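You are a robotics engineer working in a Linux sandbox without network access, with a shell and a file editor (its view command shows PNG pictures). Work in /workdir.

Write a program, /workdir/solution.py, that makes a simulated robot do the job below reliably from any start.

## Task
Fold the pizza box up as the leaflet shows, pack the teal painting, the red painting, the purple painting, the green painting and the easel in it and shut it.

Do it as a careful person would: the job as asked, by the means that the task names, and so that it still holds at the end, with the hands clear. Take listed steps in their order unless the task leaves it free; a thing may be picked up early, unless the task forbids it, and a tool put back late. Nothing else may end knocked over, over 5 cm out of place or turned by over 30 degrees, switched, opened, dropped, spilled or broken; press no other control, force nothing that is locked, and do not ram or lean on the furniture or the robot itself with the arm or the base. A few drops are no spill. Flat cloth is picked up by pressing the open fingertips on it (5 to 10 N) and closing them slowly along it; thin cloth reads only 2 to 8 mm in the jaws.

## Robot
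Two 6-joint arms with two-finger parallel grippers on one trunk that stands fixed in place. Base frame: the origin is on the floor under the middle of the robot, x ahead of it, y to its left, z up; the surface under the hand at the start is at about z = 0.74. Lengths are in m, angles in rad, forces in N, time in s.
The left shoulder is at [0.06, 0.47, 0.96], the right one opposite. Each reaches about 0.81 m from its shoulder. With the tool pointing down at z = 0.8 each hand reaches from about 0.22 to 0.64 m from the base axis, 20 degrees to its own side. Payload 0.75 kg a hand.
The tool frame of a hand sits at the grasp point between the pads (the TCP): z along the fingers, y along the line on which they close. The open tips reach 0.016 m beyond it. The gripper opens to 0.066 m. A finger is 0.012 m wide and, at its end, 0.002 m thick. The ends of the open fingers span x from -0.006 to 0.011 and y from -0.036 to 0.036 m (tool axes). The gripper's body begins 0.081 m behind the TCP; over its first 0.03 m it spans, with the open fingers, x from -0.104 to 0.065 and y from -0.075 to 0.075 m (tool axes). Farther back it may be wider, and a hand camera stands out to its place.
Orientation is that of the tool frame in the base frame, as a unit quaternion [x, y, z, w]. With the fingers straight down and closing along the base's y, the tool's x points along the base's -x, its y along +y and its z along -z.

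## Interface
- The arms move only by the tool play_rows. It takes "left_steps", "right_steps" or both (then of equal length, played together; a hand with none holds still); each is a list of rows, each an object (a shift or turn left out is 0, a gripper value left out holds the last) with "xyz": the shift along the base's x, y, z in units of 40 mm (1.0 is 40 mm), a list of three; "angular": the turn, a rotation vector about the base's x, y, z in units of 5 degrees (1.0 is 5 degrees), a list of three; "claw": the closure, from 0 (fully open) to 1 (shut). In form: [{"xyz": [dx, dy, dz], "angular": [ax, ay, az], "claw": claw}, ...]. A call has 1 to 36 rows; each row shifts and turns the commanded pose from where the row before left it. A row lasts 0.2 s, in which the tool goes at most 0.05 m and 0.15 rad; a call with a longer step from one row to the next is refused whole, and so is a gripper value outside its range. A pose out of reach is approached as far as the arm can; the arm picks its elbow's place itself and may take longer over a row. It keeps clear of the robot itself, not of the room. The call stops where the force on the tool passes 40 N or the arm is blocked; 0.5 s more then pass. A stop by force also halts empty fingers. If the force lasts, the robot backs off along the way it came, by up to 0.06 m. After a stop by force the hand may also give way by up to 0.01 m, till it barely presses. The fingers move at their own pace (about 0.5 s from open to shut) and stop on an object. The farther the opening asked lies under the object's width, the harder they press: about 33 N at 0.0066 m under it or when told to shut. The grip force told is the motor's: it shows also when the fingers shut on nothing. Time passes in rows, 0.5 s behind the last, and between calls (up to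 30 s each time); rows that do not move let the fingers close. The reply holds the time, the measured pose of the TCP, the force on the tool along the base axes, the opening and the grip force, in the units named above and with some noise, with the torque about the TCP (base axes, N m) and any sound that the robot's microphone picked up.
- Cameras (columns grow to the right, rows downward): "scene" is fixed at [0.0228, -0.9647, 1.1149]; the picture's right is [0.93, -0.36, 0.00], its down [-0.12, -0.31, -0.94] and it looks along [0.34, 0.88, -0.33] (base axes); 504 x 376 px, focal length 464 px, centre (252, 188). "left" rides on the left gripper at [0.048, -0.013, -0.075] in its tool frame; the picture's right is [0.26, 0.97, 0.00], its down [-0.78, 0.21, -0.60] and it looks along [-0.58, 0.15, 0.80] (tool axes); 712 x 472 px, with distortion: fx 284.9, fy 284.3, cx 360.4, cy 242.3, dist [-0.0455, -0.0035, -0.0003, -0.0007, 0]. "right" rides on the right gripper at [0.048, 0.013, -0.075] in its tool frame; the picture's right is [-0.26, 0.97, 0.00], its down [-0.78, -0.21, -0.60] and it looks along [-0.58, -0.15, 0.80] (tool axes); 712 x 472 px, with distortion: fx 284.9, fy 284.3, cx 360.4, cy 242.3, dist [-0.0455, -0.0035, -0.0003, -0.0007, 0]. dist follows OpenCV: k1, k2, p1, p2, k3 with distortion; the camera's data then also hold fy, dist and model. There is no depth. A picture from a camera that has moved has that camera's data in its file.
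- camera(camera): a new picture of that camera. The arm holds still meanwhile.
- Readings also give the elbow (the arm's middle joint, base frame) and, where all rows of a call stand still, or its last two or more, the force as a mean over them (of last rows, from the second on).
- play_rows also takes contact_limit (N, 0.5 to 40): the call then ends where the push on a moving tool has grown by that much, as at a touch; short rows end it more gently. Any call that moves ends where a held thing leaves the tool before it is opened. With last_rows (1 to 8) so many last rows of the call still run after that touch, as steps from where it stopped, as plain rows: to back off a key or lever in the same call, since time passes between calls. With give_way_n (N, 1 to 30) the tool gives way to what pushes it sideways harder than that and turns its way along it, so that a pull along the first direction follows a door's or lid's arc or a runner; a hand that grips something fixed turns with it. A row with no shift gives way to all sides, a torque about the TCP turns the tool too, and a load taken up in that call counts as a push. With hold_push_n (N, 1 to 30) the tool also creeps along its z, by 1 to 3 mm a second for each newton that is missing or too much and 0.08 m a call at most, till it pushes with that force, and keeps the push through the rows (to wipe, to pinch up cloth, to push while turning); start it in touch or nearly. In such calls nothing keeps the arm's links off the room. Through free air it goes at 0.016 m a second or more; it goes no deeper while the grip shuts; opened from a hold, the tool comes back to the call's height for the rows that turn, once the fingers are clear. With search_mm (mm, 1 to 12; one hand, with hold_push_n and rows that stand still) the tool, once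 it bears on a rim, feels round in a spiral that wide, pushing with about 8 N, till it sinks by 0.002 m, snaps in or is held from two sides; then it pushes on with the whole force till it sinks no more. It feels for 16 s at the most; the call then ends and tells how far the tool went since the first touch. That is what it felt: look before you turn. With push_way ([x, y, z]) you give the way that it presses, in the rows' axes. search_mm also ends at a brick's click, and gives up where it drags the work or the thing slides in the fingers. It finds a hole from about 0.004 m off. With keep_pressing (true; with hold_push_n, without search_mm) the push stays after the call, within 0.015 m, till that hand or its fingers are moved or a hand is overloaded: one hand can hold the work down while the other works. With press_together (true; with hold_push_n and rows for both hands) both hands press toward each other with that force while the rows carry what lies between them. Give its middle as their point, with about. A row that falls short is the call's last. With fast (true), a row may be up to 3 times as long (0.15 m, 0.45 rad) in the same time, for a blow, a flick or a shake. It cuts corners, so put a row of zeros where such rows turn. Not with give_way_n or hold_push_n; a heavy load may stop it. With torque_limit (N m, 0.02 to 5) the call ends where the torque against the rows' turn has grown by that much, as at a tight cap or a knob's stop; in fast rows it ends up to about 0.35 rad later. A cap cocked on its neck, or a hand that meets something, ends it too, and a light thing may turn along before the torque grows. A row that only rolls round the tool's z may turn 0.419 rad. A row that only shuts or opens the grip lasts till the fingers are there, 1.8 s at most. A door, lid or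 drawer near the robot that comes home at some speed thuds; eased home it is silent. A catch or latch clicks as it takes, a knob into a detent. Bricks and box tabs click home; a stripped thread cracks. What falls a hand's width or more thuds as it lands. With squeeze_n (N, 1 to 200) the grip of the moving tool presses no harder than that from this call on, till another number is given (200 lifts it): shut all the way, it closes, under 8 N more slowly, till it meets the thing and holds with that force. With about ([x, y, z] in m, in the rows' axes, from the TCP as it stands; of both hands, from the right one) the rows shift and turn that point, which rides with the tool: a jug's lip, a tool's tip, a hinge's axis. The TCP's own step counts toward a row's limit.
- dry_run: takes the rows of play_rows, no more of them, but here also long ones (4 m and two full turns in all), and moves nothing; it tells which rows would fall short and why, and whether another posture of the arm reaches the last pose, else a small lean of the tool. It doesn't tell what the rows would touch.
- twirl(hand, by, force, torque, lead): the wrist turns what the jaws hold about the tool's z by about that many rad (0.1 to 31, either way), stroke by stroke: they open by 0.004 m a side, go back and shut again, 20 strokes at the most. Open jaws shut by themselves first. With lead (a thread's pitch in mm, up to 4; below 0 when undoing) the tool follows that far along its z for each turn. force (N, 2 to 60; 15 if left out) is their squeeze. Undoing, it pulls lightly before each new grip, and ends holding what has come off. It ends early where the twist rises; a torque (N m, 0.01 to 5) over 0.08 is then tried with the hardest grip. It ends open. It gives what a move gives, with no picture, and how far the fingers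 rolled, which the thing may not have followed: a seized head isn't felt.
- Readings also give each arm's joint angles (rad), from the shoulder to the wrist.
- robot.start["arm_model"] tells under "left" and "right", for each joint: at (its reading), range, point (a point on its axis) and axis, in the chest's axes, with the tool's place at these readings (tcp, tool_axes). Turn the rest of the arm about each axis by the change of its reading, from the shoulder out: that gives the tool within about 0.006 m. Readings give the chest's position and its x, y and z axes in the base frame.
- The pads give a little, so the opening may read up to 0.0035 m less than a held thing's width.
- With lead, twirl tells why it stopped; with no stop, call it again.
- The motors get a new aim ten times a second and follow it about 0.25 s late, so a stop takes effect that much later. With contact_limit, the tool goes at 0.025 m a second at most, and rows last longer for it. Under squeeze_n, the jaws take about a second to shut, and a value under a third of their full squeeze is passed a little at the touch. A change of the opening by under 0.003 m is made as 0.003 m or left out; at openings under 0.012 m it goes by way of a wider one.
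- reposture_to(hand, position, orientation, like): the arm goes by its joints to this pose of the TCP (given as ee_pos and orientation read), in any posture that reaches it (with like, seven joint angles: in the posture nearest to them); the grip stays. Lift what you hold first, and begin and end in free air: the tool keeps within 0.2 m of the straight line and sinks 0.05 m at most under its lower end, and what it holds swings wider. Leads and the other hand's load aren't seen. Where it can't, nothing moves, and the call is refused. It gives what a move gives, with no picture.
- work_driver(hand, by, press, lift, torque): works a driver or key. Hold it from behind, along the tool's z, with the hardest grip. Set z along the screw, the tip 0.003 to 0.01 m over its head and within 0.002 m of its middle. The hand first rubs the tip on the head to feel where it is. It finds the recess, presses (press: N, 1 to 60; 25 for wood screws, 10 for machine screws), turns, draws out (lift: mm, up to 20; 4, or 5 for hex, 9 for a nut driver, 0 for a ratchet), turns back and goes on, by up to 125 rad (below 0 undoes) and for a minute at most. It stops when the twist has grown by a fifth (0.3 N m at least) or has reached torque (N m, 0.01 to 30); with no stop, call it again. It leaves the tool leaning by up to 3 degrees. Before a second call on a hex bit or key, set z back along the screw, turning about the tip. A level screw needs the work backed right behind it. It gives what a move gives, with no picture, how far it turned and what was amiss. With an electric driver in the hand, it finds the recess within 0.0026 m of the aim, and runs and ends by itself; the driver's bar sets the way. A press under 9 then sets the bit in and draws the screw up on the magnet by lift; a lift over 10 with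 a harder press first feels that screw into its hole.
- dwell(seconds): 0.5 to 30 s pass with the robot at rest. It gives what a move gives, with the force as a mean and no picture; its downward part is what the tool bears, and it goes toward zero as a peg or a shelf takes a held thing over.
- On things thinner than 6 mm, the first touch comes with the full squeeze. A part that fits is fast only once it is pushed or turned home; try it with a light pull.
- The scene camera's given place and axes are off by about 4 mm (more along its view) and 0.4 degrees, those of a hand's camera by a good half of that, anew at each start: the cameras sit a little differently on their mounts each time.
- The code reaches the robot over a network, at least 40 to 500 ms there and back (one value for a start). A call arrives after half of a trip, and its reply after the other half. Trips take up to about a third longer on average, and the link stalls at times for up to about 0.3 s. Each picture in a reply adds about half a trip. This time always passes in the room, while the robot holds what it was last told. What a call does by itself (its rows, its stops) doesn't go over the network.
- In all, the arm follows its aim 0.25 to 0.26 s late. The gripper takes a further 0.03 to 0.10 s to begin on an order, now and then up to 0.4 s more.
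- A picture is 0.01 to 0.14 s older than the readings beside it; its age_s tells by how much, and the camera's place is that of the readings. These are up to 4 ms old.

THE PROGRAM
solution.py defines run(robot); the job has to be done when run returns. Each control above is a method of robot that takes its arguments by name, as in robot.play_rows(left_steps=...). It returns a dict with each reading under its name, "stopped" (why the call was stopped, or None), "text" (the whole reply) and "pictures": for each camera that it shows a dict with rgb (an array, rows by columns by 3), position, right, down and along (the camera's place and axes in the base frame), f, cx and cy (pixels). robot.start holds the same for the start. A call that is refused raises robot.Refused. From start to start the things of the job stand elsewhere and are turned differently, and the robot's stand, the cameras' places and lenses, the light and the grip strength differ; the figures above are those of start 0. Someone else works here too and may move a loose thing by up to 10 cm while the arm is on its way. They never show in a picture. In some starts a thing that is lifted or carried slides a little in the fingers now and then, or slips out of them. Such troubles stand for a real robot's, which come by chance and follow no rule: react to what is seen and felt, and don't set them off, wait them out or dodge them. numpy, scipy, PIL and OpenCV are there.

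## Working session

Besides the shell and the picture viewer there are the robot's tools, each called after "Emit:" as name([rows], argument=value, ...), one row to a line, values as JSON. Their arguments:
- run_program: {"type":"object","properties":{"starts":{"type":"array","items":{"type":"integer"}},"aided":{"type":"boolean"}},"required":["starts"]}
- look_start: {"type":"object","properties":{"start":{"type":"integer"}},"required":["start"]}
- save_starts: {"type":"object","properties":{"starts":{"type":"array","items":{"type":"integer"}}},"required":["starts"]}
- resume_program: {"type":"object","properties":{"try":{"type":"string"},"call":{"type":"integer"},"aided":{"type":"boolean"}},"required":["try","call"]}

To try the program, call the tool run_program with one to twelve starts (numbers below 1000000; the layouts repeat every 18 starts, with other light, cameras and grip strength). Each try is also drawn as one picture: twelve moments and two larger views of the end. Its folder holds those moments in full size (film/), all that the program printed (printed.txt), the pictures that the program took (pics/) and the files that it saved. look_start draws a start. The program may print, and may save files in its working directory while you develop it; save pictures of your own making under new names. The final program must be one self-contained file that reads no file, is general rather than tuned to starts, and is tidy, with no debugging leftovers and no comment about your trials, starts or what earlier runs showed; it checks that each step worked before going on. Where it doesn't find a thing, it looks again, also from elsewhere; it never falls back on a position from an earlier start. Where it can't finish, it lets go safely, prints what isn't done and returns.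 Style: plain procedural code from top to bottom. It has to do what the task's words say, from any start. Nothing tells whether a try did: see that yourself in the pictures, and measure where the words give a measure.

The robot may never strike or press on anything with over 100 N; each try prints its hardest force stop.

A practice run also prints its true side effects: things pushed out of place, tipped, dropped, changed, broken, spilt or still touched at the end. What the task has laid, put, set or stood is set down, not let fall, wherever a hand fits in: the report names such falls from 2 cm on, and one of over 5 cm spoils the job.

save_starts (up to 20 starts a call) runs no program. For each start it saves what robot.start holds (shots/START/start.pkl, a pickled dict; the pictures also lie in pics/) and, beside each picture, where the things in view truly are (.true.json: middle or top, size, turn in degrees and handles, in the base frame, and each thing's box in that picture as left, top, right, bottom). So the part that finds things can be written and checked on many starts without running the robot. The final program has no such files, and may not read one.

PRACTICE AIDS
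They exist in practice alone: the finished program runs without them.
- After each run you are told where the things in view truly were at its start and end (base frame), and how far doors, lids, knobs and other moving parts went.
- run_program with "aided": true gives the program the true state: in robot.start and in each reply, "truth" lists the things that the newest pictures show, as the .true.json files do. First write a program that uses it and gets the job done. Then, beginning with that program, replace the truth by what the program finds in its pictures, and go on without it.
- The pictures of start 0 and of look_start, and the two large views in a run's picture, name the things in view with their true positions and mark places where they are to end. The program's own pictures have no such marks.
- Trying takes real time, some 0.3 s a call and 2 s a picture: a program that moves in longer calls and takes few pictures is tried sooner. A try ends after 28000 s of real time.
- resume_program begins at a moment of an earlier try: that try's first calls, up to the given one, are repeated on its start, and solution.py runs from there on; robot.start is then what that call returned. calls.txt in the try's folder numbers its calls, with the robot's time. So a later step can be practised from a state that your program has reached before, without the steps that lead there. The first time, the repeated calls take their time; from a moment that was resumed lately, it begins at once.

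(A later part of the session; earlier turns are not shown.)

```bash
cd /workdir; cat src/a_core.py
```

```text
"""Fold a pizza box from its flat blank, pack four paintings and an easel in it, and shut it."""
from types import SimpleNamespace

import cv2
import numpy as np
from scipy.ndimage import map_coordinates
from scipy.optimize import least_squares
from scipy.spatial.transform import Rotation

HANDS = ("left", "right")
JOINTS = [0, 1, 3, 4, 5, 6]     # the third of the seven listed joints is a dummy
TABLE = 0.74
TIP = 0.0152                    # the fingertips lie this far beyond the TCP
JAW = 0.066
EX, EY, EZ = np.eye(3)
DOWN = np.diag([-1.0, 1.0, -1.0])
BODY_X = 0.185                  # the hands have to stay ahead of the robot's body
HULL = np.array([[0, 78, -72], [0, -78, -72], [0, 78, -96], [0, -78, -96], [60, 0, -75], [-104, 0, -120], [0, 0, 15]]) / 1000
# Balls that cover a hand: middle in the tool frame, radius.
BALLS = np.array([[4, 0, 2, 14], [0, 0, -35, 32], [0, 55, -84, 30], [0, -55, -84, 30], [0, 0, -84, 32], [52, 0, -82, 28],
                  [-50, 0, -120, 32], [-82, 0, -120, 30], [0, 0, -130, 42], [0, 0, -190, 45]]) / 1000


class Failed(Exception):
    """A step could not be done."""


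# ---------------------------------------------------------------- rotations

def turn(axis, angle):
    """Rotation matrix about a unit axis (angle in rad)."""
    x, y, z = axis
    c, s = np.cos(angle), np.sin(angle)
    k = 1 - c
    return np.array([[c + x * x * k, x * y * k - z * s, x * z * k + y * s],
                     [y * x * k + z * s, c + y * y * k, y * z * k - x * s],
                     [z * x * k - y * s, z * y * k + x * s, c + z * z * k]])


def deg(axis, angle):
    return turn(axis, np.radians(angle))


def from_vec(vec):
    angle = np.linalg.norm(vec)
    return turn(np.asarray(vec) / angle, angle) if angle > 1e-12 else np.eye(3)


def to_vec(rot):
    vec = 0.5 * np.array([rot[2, 1] - rot[1, 2], rot[0, 2] - rot[2, 0], rot[1, 0] - rot[0, 1]])
    sine, cosine = np.linalg.norm(vec), 0.5 * (np.trace(rot) - 1)
    if cosine < -0.9:
        return Rotation.from_matrix(rot).as_rotvec()
    return vec * (np.arctan2(sine, cosine) / sine) if sine > 1e-12 else vec


def nearest_rotation(matrix):
    u, _, vt = np.linalg.svd(matrix)
    return u @ vt


def unit(vec):
    return np.asarray(vec, float) / np.linalg.norm(vec)


def mm(*values):
    return np.array(values, float) / 1000


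# ---------------------------------------------------------------- arm model

# The tool rests short of its command: per joint by friction (against the last motion) and by sag.
# Parameters: command offset (6), friction (6), sag per N m (4), friction per N m (2).
LAG_GUESS = 1e-3 * np.array([0, 0, 0, 0, 0, 0, 2.4, 4, 8.3, 2.2, 3.6, 2.6, -2.1, -2.4, -11, -6, 1.25, -0.55])
LAG_SPREAD = 1e-3 * np.array([4, 4, 4, 10, 10, 10, 1, 2.5, 2.5, 1, 1.5, 1, 0.4, 0.6, 3, 2, 0.3, 0.3])
# The readings are off by joint zeros (6) and flex per N m (2); the camera by its mount (3 + 3).
FLAW_GUESS = np.r_[np.zeros(6), -0.0008, -0.0014, np.zeros(6)]
FLAW_SPREAD = np.r_[0.01, 0.015, 0.015, 0.04, 0.04, 0.05, 0.0006, 0.001, [0.002] * 3, [0.004] * 3]
STIFFNESS = np.array([215, 215, 200, 45, 48, 35.0])     # N m / rad


def make_arm(start, hand):
    model = start["arm_model"][hand]
    chest, origin = np.array(start["chest axes"]).T, np.array(start["chest position"])
    axes = np.array(model["axis"])[JOINTS] @ chest.T
    arm = SimpleNamespace(
        hand=hand, at=np.array(model["at"])[JOINTS], limits=np.array(model["range"])[JOINTS],
        points=np.array(model["point"])[JOINTS] @ chest.T + origin,
        axes=axes / np.linalg.norm(axes, axis=1)[:, None], tcp=chest @ model["tcp"] + origin,
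        tool=nearest_rotation(chest @ np.array(model["tool_axes"]).T),
        flaw=FLAW_GUESS.copy(), lag=LAG_GUESS.copy(), lag_cov=np.diag(LAG_SPREAD ** 2), side=np.zeros(6),
        aim=None, anchor=None)
    read_arm(arm, start)
    arm.command = command_for(arm, arm.q)
    arm.claw = 1 - arm.opening / JAW
    return arm


def chain(arm, q):
    """TCP position and rotation, and each joint's point and axis, at these joint angles."""
    rot, shift, points, axes = np.eye(3), np.zeros(3), [], []
    for point, axis, angle in zip(arm.points, arm.axes, q - arm.at):
        points.append(rot @ point + shift)
        axes.append(rot @ axis)
        rot = rot @ turn(axis, angle)
        shift = points[-1] - rot @ point
    return rot @ arm.tcp + shift, rot @ arm.tool, np.array(points), np.array(axes)


def jacobian(pos, points, axes):
    return np.vstack([np.cross(axes, pos - points).T, axes.T])


def solve_joints(arm, pos, rot, q):
    """Joint angles near q for a pose, and what is left of the pose error."""
    for _ in range(50):
        p, r, points, axes = chain(arm, q)
        error = np.r_[pos - p, to_vec(rot @ r.T)]
        if np.abs(error).max() < 2e-5:
            break
        jac = jacobian(p, points, axes)
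        step = np.linalg.solve(jac.T @ jac + 1e-5 * np.eye(6), jac.T @ error)
        q = np.clip(q + step * min(1, 0.3 / np.abs(step).max()), *arm.limits.T)
    return q, np.abs(error).max()


def weight_torques(arm, q):
    pos, rot, points, axes = chain(arm, q)
    torques = np.zeros(6)
    for count, centre, mass in ((2, (points[1] + points[2]) / 2, 0.8), (3, (points[2] + points[4]) / 2, 0.9),
                                (6, pos - 0.13 * rot[:, 2], 1.0)):
        lever = centre - points[:count]
        torques[:count] += 9.81 * mass * (axes[:count, 1] * lever[:, 0] - axes[:count, 0] * lever[:, 1])
    return torques


def joint_error(flaw, torques):
    """True joint angles less the read ones."""
    return flaw[:6] + np.r_[0, flaw[6:8] * (torques[1:3] - [7.0, 4.0]), 0, 0, 0]


def read_arm(arm, reply):
    hand = arm.hand
    arm.read = np.array(reply[hand + "_ee_pos"]), Rotation.from_quat(reply[hand + "_orientation"]).as_matrix()
    arm.q = solve_joints(arm, *arm.read, np.array(reply[hand + "_joint angles"])[JOINTS])[0]
    arm.opening = reply[hand + "_opening"]
    arm.force = np.array(reply[hand + "_ft_force"])


def true_joints(arm):
    return arm.q + joint_error(arm.flaw, weight_torques(arm, arm.q))


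def true_pose(arm):
    return chain(arm, true_joints(arm))[:2]


def lag_terms(arm, q, side):
    """Matrix from the lag parameters to the command's lead over the pose (position, rotation)."""
    pos, rot, points, axes = chain(arm, q)
    jac, torques = jacobian(pos, points, axes), weight_torques(arm, q)
    offset = np.eye(6)
    offset[3:, 3:] = rot
    return pos, rot, jac, np.hstack([offset, jac * side, (jac * torques)[:, 1:5], (jac * side * np.abs(torques))[:, 1:3]])


def command_for(arm, q, wrench=np.zeros(6)):
    """The command for a pose. While the tool presses, friction is not allowed for, so that the force stays steady."""
    pos, rot, jac, terms = lag_terms(arm, q, arm.side * max(1 - np.linalg.norm(wrench[:3]) / 8, 0))
    lead = terms @ arm.lag + jac @ (jac.T @ wrench / STIFFNESS)
    return pos + lead[:3], from_vec(lead[3:]) @ rot


def friction_at(arm, tip, a, b):
    """The force that the joints' friction takes from a fingertip that stands still while the tool turns from a to b."""
    q = solve_joints(arm, a.pos, a.rot, posture_for(arm, a.pos, a.rot))[0]
    side = np.clip((solve_joints(arm, b.pos, b.rot, q)[0] - q) / 0.02, -1, 1)
    lead = side * (arm.lag[6:12] + np.r_[0, arm.lag[16:] * np.abs(weight_torques(arm, q)[1:3]), 0, 0, 0])
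    jac = jacobian(tip, *chain(arm, q)[2:])[:3]
    return np.linalg.solve(jac / STIFFNESS @ jac.T, jac @ lead)


def learn_lag(arm):
    """Kalman update of the lag model from a move that ended in free air."""
    pos, rot, _, terms = lag_terms(arm, arm.q, arm.side)
    lead = np.r_[arm.command[0] - pos, to_vec(arm.command[1] @ rot.T)]
    cov = arm.lag_cov + np.diag(np.r_[[0.0005] * 3, [0.001] * 3, np.zeros(12)] ** 2)
    spread = terms @ cov @ terms.T + np.diag(np.r_[[0.0006] * 3, [0.0025] * 3] ** 2)
    surprise = lead - terms @ arm.lag
    if surprise @ np.linalg.solve(spread, surprise) > 60:
        cov = cov + np.diag(np.r_[surprise[:3], [np.linalg.norm(surprise[3:])] * 3, np.zeros(12)] ** 2)
        spread = terms @ cov @ terms.T + np.diag(np.r_[[0.0006] * 3, [0.0025] * 3] ** 2)
    gain = cov @ terms.T @ np.linalg.inv(spread)
    arm.lag = arm.lag + gain @ surprise
    arm.lag_cov = cov - gain @ terms @ cov


# ---------------------------------------------------------------- motion

def take_reply(job, reply):
    job.reply = reply
    for arm in job.arms.values():
        read_arm(arm, reply)
    return reply


def pose(pos, rot, opening=None, wrench=np.zeros(6)):
    """A point of a path: true TCP pose, jaw opening, and the force and torque that the tool is to exert."""
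    return SimpleNamespace(pos=np.array(pos, float), rot=rot, opening=opening, wrench=wrench)


def commands_along(arm, path):
    """Commanded poses that make the true tool follow a path, with friction and sag allowed for."""
    q_true, anchor, commands = true_joints(arm), arm.anchor if arm.aim else arm.q, []
    for point in path:
        q_true, miss = solve_joints(arm, point.pos, point.rot, q_true)
        if miss > 0.003:
            raise Failed("the %s arm cannot reach %s" % (arm.hand, np.round(point.pos, 3)))
        q = q_true - joint_error(arm.flaw, weight_torques(arm, q_true))
        reverse = (q - anchor) * arm.side < -0.0015
        onward = ((q - anchor) * arm.side > 0) | ((arm.side == 0) & (np.abs(q - anchor) > 0.0015))
        arm.side = np.where(reverse | onward, np.sign(q - anchor), arm.side)
        anchor = np.where(reverse | onward, q, anchor)
        commands.append((*command_for(arm, q, point.wrench), point.opening))
    arm.aim, arm.anchor = path[-1], anchor
    return commands


def play(job, paths, free=True, **options):
    """Plays one path per hand, a row per point. free: the tools end touching nothing stiff."""
    count = max(len(path) for path in paths.values())
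    commands = {hand: commands_along(job.arms[hand], path + path[-1:] * (count - len(path)))
                for hand, path in paths.items()}
    rows = {hand: [] for hand in paths}
    for index in range(count):
        steps = {}
        for hand in paths:
            arm, (pos, rot, opening) = job.arms[hand], commands[hand][index]
            claw = arm.claw if opening is None else float(np.clip(1 - opening / JAW, 0, 1))
            steps[hand] = pos - arm.command[0], to_vec(rot @ arm.command[1].T), claw
            arm.command, arm.claw = (pos, rot), claw
        parts = 1 + int(max(max(np.linalg.norm(s) / 0.048, np.linalg.norm(t) / 0.145) for s, t, _ in steps.values()))
        for hand, (shift, spin, claw) in steps.items():
            rows[hand] += [{"xyz": (shift / 0.04 / parts).tolist(),
                            "angular": (np.degrees(spin) / 5 / parts).tolist(), "claw": claw}] * parts
    total = len(rows[next(iter(rows))])
    for first in range(0, total, 36):
        steps = {hand + "_steps": hand_rows[first:first + 36] for hand, hand_rows in rows.items()}
        reply = take_reply(job, job.robot.play_rows(**steps, **options))
        if reply["stopped"]:
            for hand in paths:
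                arm = job.arms[hand]
                arm.side, arm.aim = np.zeros(6), None
                arm.command, arm.claw = command_for(arm, arm.q), 1 - arm.opening / JAW
                arm.lag_cov[:6, :6] += np.diag(LAG_SPREAD[:6] ** 2)
            return False
    if free:
        for hand in paths:
            learn_lag(job.arms[hand])
            job.arms[hand].aim = None
    return True


def between(a, b, step, ease=False):
    """Points from a (left out) to b, at most step metres or 6 * step rad apart."""
    spin = to_vec(b.rot @ a.rot.T)
    size = max(np.linalg.norm(b.pos - a.pos) / step, np.linalg.norm(spin) / min(6 * step, 0.13),
               np.linalg.norm(b.wrench[:3] - a.wrench[:3]) / (1500 * step))
    jaws = a.opening is not None and b.opening is not None
    if jaws:
        size = max(size, abs(b.opening - a.opening) / (2 * step))
    shares = list(np.linspace(0, 1, int(size) + 2)[1:])
    if ease and size > 1:
        shares[-1:] = [1 - 0.4 * shares[0], 1 - 0.1 * shares[0], 1]
    return [pose(a.pos + t * (b.pos - a.pos), from_vec(t * spin) @ a.rot,
                 a.opening + t * (b.opening - a.opening) if jaws else b.opening, a.wrench + t * (b.wrench - a.wrench))
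            for t in shares]


def path_through(job, hand, points, step, start=None):
    last, path = start or job.arms[hand].aim or pose(*true_pose(job.arms[hand])), []
    for index, point in enumerate(points):
        path += between(last, point, step, ease=index == len(points) - 1 and step > 0.008)
        last = point
    return path


def move(job, hand, *points, step=0.025, free=True, start=None, **options):
    """Straight moves through the given points."""
    return play(job, {hand: path_through(job, hand, points, step, start)}, free, **options)


def settle(job, hand, point, tolerance=0.0008):
    """Corrects what is left of the position error in free air."""
    for _ in range(3):
        if np.linalg.norm(true_pose(job.arms[hand])[0] - point.pos) < tolerance:
            break
        play(job, {hand: [point] * 2})


def swing(job, hand, point, like=None):
    """A long move through free air, straight in the joints so that the wrist never flips."""
    arm = job.arms[hand]
    q0 = true_joints(arm)
    q1, miss = solve_joints(arm, point.pos, point.rot, posture_for(arm, point.pos, point.rot) if like is None else like)
    if miss > 0.003:
        raise Failed("the %s arm cannot reach %s" % (hand, np.round(point.pos, 3)))
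    count = 2 + int(max(np.abs(q1 - q0).max() / 0.11, np.linalg.norm(point.pos - chain(arm, q0)[0]) / 0.03))
    shares = list(np.linspace(0, 1, count + 1)[1:-1]) + [1 - 0.4 / count, 1 - 0.1 / count, 1]
    return play(job, {hand: [pose(*chain(arm, q0 + t * (q1 - q0))[:2], point.opening) for t in shares]})


def posture_for(arm, pos, rot):
    """A first guess of the joints for a pose: elbow up, wrist bent down."""
    wrist = pos - 0.2 * rot[:, 2] - arm.points[1]
    q = np.array([np.arctan2(wrist[1], wrist[0]) * arm.axes[0, 2], 0.4, 1.4, 0.0, 1.2, 0.0])
    reached = chain(arm, q)[1]
    lean = np.cross(reached[:, 2], rot[:, 2])
    spin = to_vec(rot @ (from_vec(lean) @ reached).T)
    q[5] = np.clip(spin @ rot[:, 2] * np.sign(chain(arm, q)[3][5] @ reached[:, 2]), -3, 3)
    return q


def reachable(arm, point, margin=0.05):
    """Joints for a pose if the arm gets there well inside its limits and off its singular postures."""
    q, miss = solve_joints(arm, point.pos, point.rot, posture_for(arm, point.pos, point.rot))
    inside = np.all(q > arm.limits[:, 0] + margin) and np.all(q < arm.limits[:, 1] - margin)
    return q if miss < 0.001 and inside and q[2] > 0.5 and q[4] > 0.2 else None


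def balls_of(arm, q):
    """Middles and radii of balls that cover a hand and its forearm."""
    pos, rot, points, _ = chain(arm, q)
    forearm = points[4] + np.linspace(0, 1, 6)[:, None] * (points[2] - points[4])
    return np.vstack([pos + BALLS[:, :3] @ rot.T, forearm]), np.r_[BALLS[:, 3], [0.045] * 6]


def balls_now(job, hand):
    return balls_of(job.arms[hand], true_joints(job.arms[hand]))


def gap_between(a, b):
    return (np.linalg.norm(a[0][:, None] - b[0][None], axis=2) - a[1][:, None] - b[1][None]).min()


def ease_of(arm, points, other=None):
    """The least room (rad) along a path to a joint limit, a singular posture, the robot's body or the other
    arm's balls; below 0: no way."""
    q, room = posture_for(arm, points[0].pos, points[0].rot), 0.5
    for point in points[:1] + [p for a, b in zip(points, points[1:]) for p in between(a, b, 0.03)]:
        q, miss = solve_joints(arm, point.pos, point.rot, q)
        if miss > 0.001:
            return -1 - miss
        gap = (point.pos + HULL @ point.rot.T)[:, 0].min() - BODY_X
        if other:
            gap = min(gap, gap_between(balls_of(arm, q), other) / 2)
        room = min(room, (q - arm.limits[:, 0]).min(), (arm.limits[:, 1] - q).min(), q[2] - 0.4, abs(q[4]) - 0.15, 20 * gap)
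    return room
```

```bash
cd /workdir; cat src/b_box.py src/c_survey.py
```

```text
# ---------------------------------------------------------------- the box

# Box frame: origin on the table under the middle of the floor, y toward the slotted front wall, z up.
# Each panel: parent, a point of its crease, the crease's axis, its outline in the flat blank (mm),
# and which edges of the outline are cut. "far" is +x, "near" is -x.
CARD = 0.003


def make_panels():
    def whole(half):
        return half + [(-x, y) for x, y in half[::-1]]

    panels = {
        "floor": (None, (0, 0), (1, 0), whole([(96.5, -91.5), (96.5, 91.5)]), ()),
        "front": ("floor", (0, 91.5), (1, 0), whole([(98, 91.5), (98, 139.6)]), (0, 2)),
        "top": ("front", (0, 139.6), (1, 0), whole([(93.8, 139.6), (93.8, 146.3)]), (0, 2)),
        "inner": ("top", (0, 146.3), (1, 0), whole([(93.8, 146.3), (91.1, 192.6), (70, 192.6), (69, 195.6),
                                                    (36, 195.6), (35, 192.6)]), tuple(range(11))),
        "back": ("floor", (0, -91.5), (-1, 0), whole([(96.5, -139.6), (96.5, -91.5)]), (0, 2)),
        "lid": ("back", (0, -139.6), (-1, 0), whole([(93.3, -313.6), (93.3, -139.6)]), ()),
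        "flap": ("lid", (0, -313.6), (-1, 0), whole([(76, -354.3), (87.8, -313.6)]), (0, 2, 3))}
    for sign, name in ((1, "far"), (-1, "near")):
        for part, parent, point, axis, outline, cut in (
                ("side", "floor", (96.5, 0), (0, -sign), [(96.5, -88.2), (144.7, -88.2), (144.7, 88.2), (96.5, 88.2)], (1,)),
                ("front ear", name + " side", (0, 88.2), (1, 0),
                 [(99.1, 88.2), (142.8, 88.2), (142.8, 128.3), (132.9, 148.2), (99.1, 148.2)], (1, 2, 3, 4)),
                ("back ear", name + " side", (0, -88.2), (-1, 0),
                 [(99.4, -88.2), (142.9, -88.2), (142.9, -124.2), (133, -144), (99.4, -144)], (1, 2, 3, 4)),
                ("wing", "lid", (93.3, 0), (0, -sign), [(93.3, -306.9), (132.5, -291.7), (132.5, -190.3), (120, -166.9),
                                                        (110, -154.5), (101, -148.6), (93.3, -146.6)], (0, 1, 2, 3, 4, 5))):
            panels[name + " " + part] = (parent, (sign * point[0], point[1]), axis,
                                         [(sign * x, y) for x, y in outline], cut)
    made = {}
    for name, (parent, point, axis, outline, cut) in panels.items():
        outline = np.array(outline, float) / 1000
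        along = np.roll(outline, -1, axis=0) - outline
        sense = np.sign(np.sum(outline[:, 0] * along[:, 1] - outline[:, 1] * along[:, 0]))
        outward = sense * np.c_[along[:, 1], -along[:, 0]] / np.linalg.norm(along, axis=1)[:, None]
        made[name] = SimpleNamespace(parent=parent, pivot=np.r_[mm(*point), CARD / 2], axis=np.r_[axis, 0.0],
                                     outline=outline, outward=outward, cut=cut)
    return made


PANELS = make_panels()
CREASES = [name for name in PANELS if name != "floor"]


def box_frame(place):
    """Rotation and origin of the box frame for a place (x, y, yaw)."""
    return turn(EZ, place[2]), np.r_[place[:2], TABLE]


def panel_frames(place, folds):
    """For each panel the rotation and shift that take flat-blank points to the base frame (folds in degrees)."""
    frames = {"floor": box_frame(place)}
    for name in CREASES:
        panel = PANELS[name]
        rot, shift = frames[panel.parent]
        folded = rot @ deg(panel.axis, folds[name])
        frames[name] = folded, shift + (rot - folded) @ panel.pivot
    return frames


def edge_samples(name, edges, spacing):
    """Points along edges of a panel's outline, and the outward direction at each."""
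    panel, points, outward = PANELS[name], [np.zeros((0, 2))], [np.zeros((0, 2))]
    for index in edges:
        a, b = panel.outline[index], panel.outline[(index + 1) % len(panel.outline)]
        count = int(np.linalg.norm(b - a) / spacing)
        if count >= 2:
            points.append(a + (np.arange(count)[:, None] + 1) / (count + 1) * (b - a))
            outward.append(np.tile(panel.outward[index], (count, 1)))
    return np.vstack(points), np.vstack(outward)


def blank_outline():
    """Samples of the flat blank's outer outline (the narrow slits left out)."""
    parts = [edge_samples(name, panel.cut[:-1] if "ear" in name else panel.cut, 0.004)
             for name, panel in PANELS.items() if name not in ("front", "top", "back")]
    return np.vstack([part[0] for part in parts]), np.vstack([part[1] for part in parts])


# ---------------------------------------------------------------- pictures

def project(view, points, rot=None, pos=None):
    """Pixels of base-frame points, and whether each lies within the lens's field."""
    local = (points - (view.pos if pos is None else pos)) @ (view.rot if rot is None else rot)
    depth = np.maximum(local[..., 2], 1e-4)
    x, y = local[..., 0] / depth, local[..., 1] / depth
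    k1, k2, p1, p2, k3 = view.dist
    r2 = np.minimum(x * x + y * y, 3.6)
    gain = 1 + r2 * (k1 + r2 * (k2 + r2 * k3))
    u = (x * gain + 2 * p1 * x * y + p2 * (r2 + 2 * x * x)) * view.lens[0, 0] + view.lens[0, 2]
    v = (y * gain + p1 * (r2 + 2 * y * y) + 2 * p2 * x * y) * view.lens[1, 1] + view.lens[1, 2]
    height, width = view.rgb.shape[:2]
    seen = (local[..., 2] > 0.01) & (r2 < 3.5) & (u > 0) & (v > 0) & (u < width - 1) & (v < height - 1)
    return np.stack([u, v], axis=-1), seen


def sample(image, pixels, outside=np.nan):
    return map_coordinates(image, [pixels[..., 1], pixels[..., 0]], order=1, cval=outside)


def camera_pose(arm, view, flaw):
    """Where a hand's camera truly was, for given flaws of the arm."""
    pos, rot = chain(arm, view.q + joint_error(flaw, view.torques))[:2]
    return rot @ from_vec(flaw[11:14]) @ view.mount[0], pos + rot @ (view.mount[1] + flaw[8:11])


def make_view(job, camera, picture):
    rgb = np.asarray(picture["rgb"])[..., :3]
    smooth = cv2.GaussianBlur(rgb.astype(np.float32), (0, 0), 0.7)
    total = smooth.sum(axis=2)
    view = SimpleNamespace(
        camera=camera, rgb=rgb, smooth=smooth, light=total / 3, warmth=(smooth[..., 0] - smooth[..., 2]) / (total + 30),
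        lens=np.array([[picture["f"], 0, picture["cx"]], [0, picture.get("fy", picture["f"]), picture["cy"]], [0, 0, 1]]),
        dist=np.array(picture.get("dist", [0] * 5), float), pos=np.array(picture["position"], float),
        rot=nearest_rotation(np.array([picture["right"], picture["down"], picture["along"]], float).T))
    black = (view.light < 75) & (view.warmth < 0.06)
    view.hidden = cv2.dilate(cv2.morphologyEx(black.astype(np.uint8), cv2.MORPH_OPEN, np.ones((5, 5))),
                             np.ones((5, 5))).astype(np.float32)
    if camera in job.arms:
        arm = job.arms[camera]
        view.q, view.torques = arm.q.copy(), weight_torques(arm, arm.q)
        view.mount = arm.read[1].T @ view.rot, arm.read[1].T @ (view.pos - arm.read[0])
        view.rot, view.pos = camera_pose(arm, view, arm.flaw)
    return view


def look(job, camera):
    return make_view(job, camera, job.robot.camera(camera=camera)["pictures"][camera])


def top_down(view, image, xs, ys, height):
    """An image resampled on a level plane: rows along the base's x, columns along its y."""
    grid = np.stack([*np.meshgrid(xs, ys, indexing="ij"), np.full((len(xs), len(ys)), height)], axis=-1)
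    pixels, seen = project(view, grid)
    pixels = pixels.astype(np.float32)
    seen &= cv2.remap(view.hidden, pixels[..., 0], pixels[..., 1], cv2.INTER_LINEAR) < 0.5
    return cv2.remap(image, pixels[..., 0], pixels[..., 1], cv2.INTER_LINEAR), seen


def search_blank(views):
    """Coarse place of the flat blank: its shape is matched against the brown areas on the table."""
    cell = 0.006
    xs, ys = np.arange(-0.25, 1.05, cell), np.arange(-1.1, 0.75, cell)
    votes = np.zeros((len(xs), len(ys)), np.float32)
    for view in views:
        warmth, seen = top_down(view, view.warmth, xs, ys, TABLE)
        seen &= np.hypot(*np.meshgrid(xs - view.pos[0], ys - view.pos[1], indexing="ij")) < 0.55
        if seen.sum() > 500:
            low, high = np.percentile(warmth[seen], [10, 90])
            votes += seen * np.clip((warmth - (low + high) / 2) / 0.03, -1, 1)
    votes, best = np.clip(votes, -1, 1), (-np.inf, None)
    for yaw in np.radians(np.arange(-180, 180, 5)):
        shape = np.zeros((141, 141), np.uint8)
        for panel in PANELS.values():
            corners = panel.outline @ turn(EZ, yaw)[:2, :2].T / cell + 70
            cv2.fillPoly(shape, [np.round(corners[:, ::-1]).astype(np.int32)], 1)
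        template = 2.0 * shape - cv2.dilate(shape, np.ones((11, 11)))
        score = cv2.matchTemplate(votes, template.astype(np.float32), cv2.TM_CCORR)
        row, column = np.unravel_index(score.argmax(), score.shape)
        if score.max() > best[0]:
            best = score.max(), np.array([xs[row + 70], ys[column + 70], yaw])
    return best[1]


def find_edges(view, pixels, normals, reach):
    """Along each normal, the offset of the strongest step from card to table, and whether there is one."""
    offsets = np.arange(-reach - 2, reach + 2.01, 0.5)
    line = pixels[:, None] + offsets[None, :, None] * normals[:, None]
    profile = np.where(sample(view.hidden, line, 1) > 0, np.nan, sample(view.warmth, line))
    drop, offsets = np.nan_to_num(profile[:, :-4] - profile[:, 4:]), offsets[2:-2]
    peak = np.clip((drop * (1 - 0.3 * np.abs(offsets) / reach)).argmax(axis=1), 1, len(offsets) - 2)
    before, at, after = (drop[np.arange(len(peak)), peak + shift] for shift in (-1, 0, 1))
    fine = 0.5 * np.clip(0.5 * (before - after) / np.minimum(before - 2 * at + after, -1e-9), -1, 1)
    return offsets[peak] + fine, (at > 0.025) & (before > 0) & (after > 0)


def edge_normals(view, points, along, outward, rot=None, pos=None):
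    """Pixels of edge points, unit normals of the edges in the picture (outward), and which are in view."""
    pixels, seen = project(view, points, rot, pos)
    tangent = project(view, points + 0.001 * along, rot, pos)[0] - pixels
    normals = np.c_[tangent[:, 1], -tangent[:, 0]] / (np.linalg.norm(tangent, axis=1)[:, None] + 1e-9)
    facing = ((project(view, points + 0.001 * outward, rot, pos)[0] - pixels) * normals).sum(axis=1)
    return pixels, normals * np.where(facing < 0, -1, 1)[:, None], seen


def register_blank(view, place, reaches, nudge=(0, 0, 0)):
    """Fits the camera's pose to the flat blank's outline; returns the matched edges and their share."""
    flat, flat_out = blank_outline()
    box_rot, box_pos = box_frame(place)
    outward = np.c_[flat_out, np.zeros(len(flat))] @ box_rot.T
    rot, pos = from_vec(nudge) @ view.rot, view.pos
    for reach in reaches:
        facing = ((pos - box_pos - np.c_[flat, np.zeros(len(flat))] @ box_rot.T) * outward).sum(axis=1) > 0
        local = np.c_[flat, np.where(facing, 0, CARD)]
        points = local @ box_rot.T + box_pos
        pixels, normals, seen = edge_normals(view, points, np.cross(EZ, outward), outward, rot, pos)
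        seen &= sample(view.hidden, pixels, 1) == 0
        offsets, found = find_edges(view, pixels, normals, reach)
        found &= seen
        target = (pixels + offsets[:, None] * normals)[found]

        def misses(x):
            r, p = from_vec(x[:3]) @ rot, pos + x[3:]
            edges = ((project(view, points[found], r, p)[0] - target) * normals[found]).sum(axis=1)
            return np.r_[edges, (p - view.pos) * reach / 0.06, to_vec(r @ view.rot.T) * reach / 0.3]

        fit = least_squares(misses, np.zeros(6), loss="cauchy", f_scale=reach / 4, x_scale=[1, 1, 1, 0.3, 0.3, 0.3],
                            max_nfev=12)
        rot, pos = from_vec(fit.x[:3]) @ rot, pos + fit.x[3:]
    good = np.abs(fit.fun[:-6]) < 1.0
    return SimpleNamespace(view=view, local=local[found][good], target=target[good], normals=normals[found][good],
                           count=good.sum(), share=good.sum() / max(seen.sum(), 1))


def match_blank(view, place, sure):
    """register_blank from several first guesses; None if the outline is not there."""
    best = register_blank(view, place, (12, 8, 5, 3) if sure else (40, 30, 20, 12, 8, 5, 3))
    for nudge in np.vstack([np.zeros(3), 0.07 * np.eye(3), -0.07 * np.eye(3)]):
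        if best.share > 0.75:
            break
        other = register_blank(view, place, (40, 30, 20, 12, 8, 5, 3), nudge)
        best = other if other.count > best.count else best
    return best if best.share > 0.55 and best.count > 50 else None


def fit_flaws(job):
    """Joint zeros, flex and camera mounts of both arms, and the blank's places, from all matched outlines."""
    arms = [job.arms[hand] for hand in HANDS]
    first = np.r_[arms[0].flaw, arms[1].flaw, np.ravel(job.places)]

    def misses(x):
        flaws, rows = dict(zip(HANDS, x[:28].reshape(2, 14))), []
        for index, match in job.matches:
            view, (box_rot, box_pos) = match.view, box_frame(x[28:].reshape(-1, 3)[index])
            rot, pos = camera_pose(job.arms[view.camera], view, flaws[view.camera])
            pixels = project(view, match.local @ box_rot.T + box_pos, rot, pos)[0]
            rows.append(((pixels - match.target) * match.normals).sum(axis=1) * np.sqrt(12 / match.count))
        return np.concatenate(rows + [(flaw - FLAW_GUESS) / FLAW_SPREAD for flaw in flaws.values()]
                              + [(x[28:] - first[28:]) / 0.1])

    x = least_squares(misses, first, x_scale=np.r_[FLAW_SPREAD, FLAW_SPREAD, [0.01] * (len(first) - 28)], max_nfev=10).x
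    arms[0].flaw, arms[1].flaw = x[:14], x[14:28]
    job.places = list(x[28:].reshape(-1, 3))
    job.place = job.places[-1]


# ---------------------------------------------------------------- finding the blank, calibrating

def make_job(robot):
    job = SimpleNamespace(robot=robot, reply=robot.start, arms={hand: make_arm(robot.start, hand) for hand in HANDS},
                          folds=dict.fromkeys(CREASES, 0.0), matches=[], places=[], place=None)
    return job


def in_box(job, *coordinates):
    """Base-frame point for box coordinates in mm."""
    rot, origin = box_frame(job.place)
    return origin + rot @ mm(*coordinates)


def viewpoint(target, distance, heading, pitch, opening=0.0, roll=0.0):
    """A pose whose camera sees the target above the fingertips. The tool is turned by heading about the
    vertical; at pitch 0 it points down, above 0 it points toward where the camera looks."""
    rot = deg(EZ, heading) @ deg(EY, -pitch) @ deg(EX, roll) @ DOWN
    return pose(target - rot @ (distance * unit([-0.3, 0, 0.95]) + [0.048, 0, -0.075]), rot, opening)


def park(job, hand):
    side = 1 if hand == "left" else -1
    swing(job, hand, pose([0.33, side * 0.42, 1.02], DOWN))


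def calibrate_from(job, hand, point):
    """Takes one picture of the flat blank for the calibration."""
    if reachable(job.arms[hand], point) is None:
        return False
    swing(job, hand, point)
    match = match_blank(look(job, hand), job.place, sure=sum(m.view.camera == hand for _, m in job.matches) >= 3)
    if match:
        job.matches.append((len(job.places) - 1, match))
        fit_flaws(job)
    return match is not None


def survey(job):
    """Finds the blank, and with it as the pattern finds how the right arm's readings are off."""
    park(job, "left")
    views = []
    for x, y in ((0.36, -0.28), (0.36, -0.12), (0.36, -0.45), (0.44, -0.28)):
        swing(job, "right", pose([x, y, 1.0], deg(EY, 12) @ DOWN, 0.0))
        views.append(look(job, "right"))
        job.place = search_blank(views)
        match = match_blank(views[-1], job.place, sure=False)
        if match and match.count > 150:
            break
    else:
        raise Failed("the flat box was not found")
    job.places, job.matches = [job.place], [(0, match)]
    fit_flaws(job)
    good = 0
    for x, y, distance, heading, pitch, roll in (
            (0, -40, 0.30, 60, 0, 0), (0, 60, 0.24, 100, 15, 0), (0, 100, 0.22, 40, 10, 20), (0, 80, 0.22, 0, 25, 0),
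            (0, 20, 0.24, -20, -15, -20), (0, -120, 0.24, -80, 10, 0), (0, -220, 0.22, -120, -10, 0),
            (0, -200, 0.24, -30, 10, 20), (0, 0, 0.26, 150, -15, 0)):
        good += calibrate_from(job, "right", viewpoint(in_box(job, x, y, 0), distance, heading, pitch, roll=roll))
    if good < 4:
        raise Failed("the flat box could not be measured")
```

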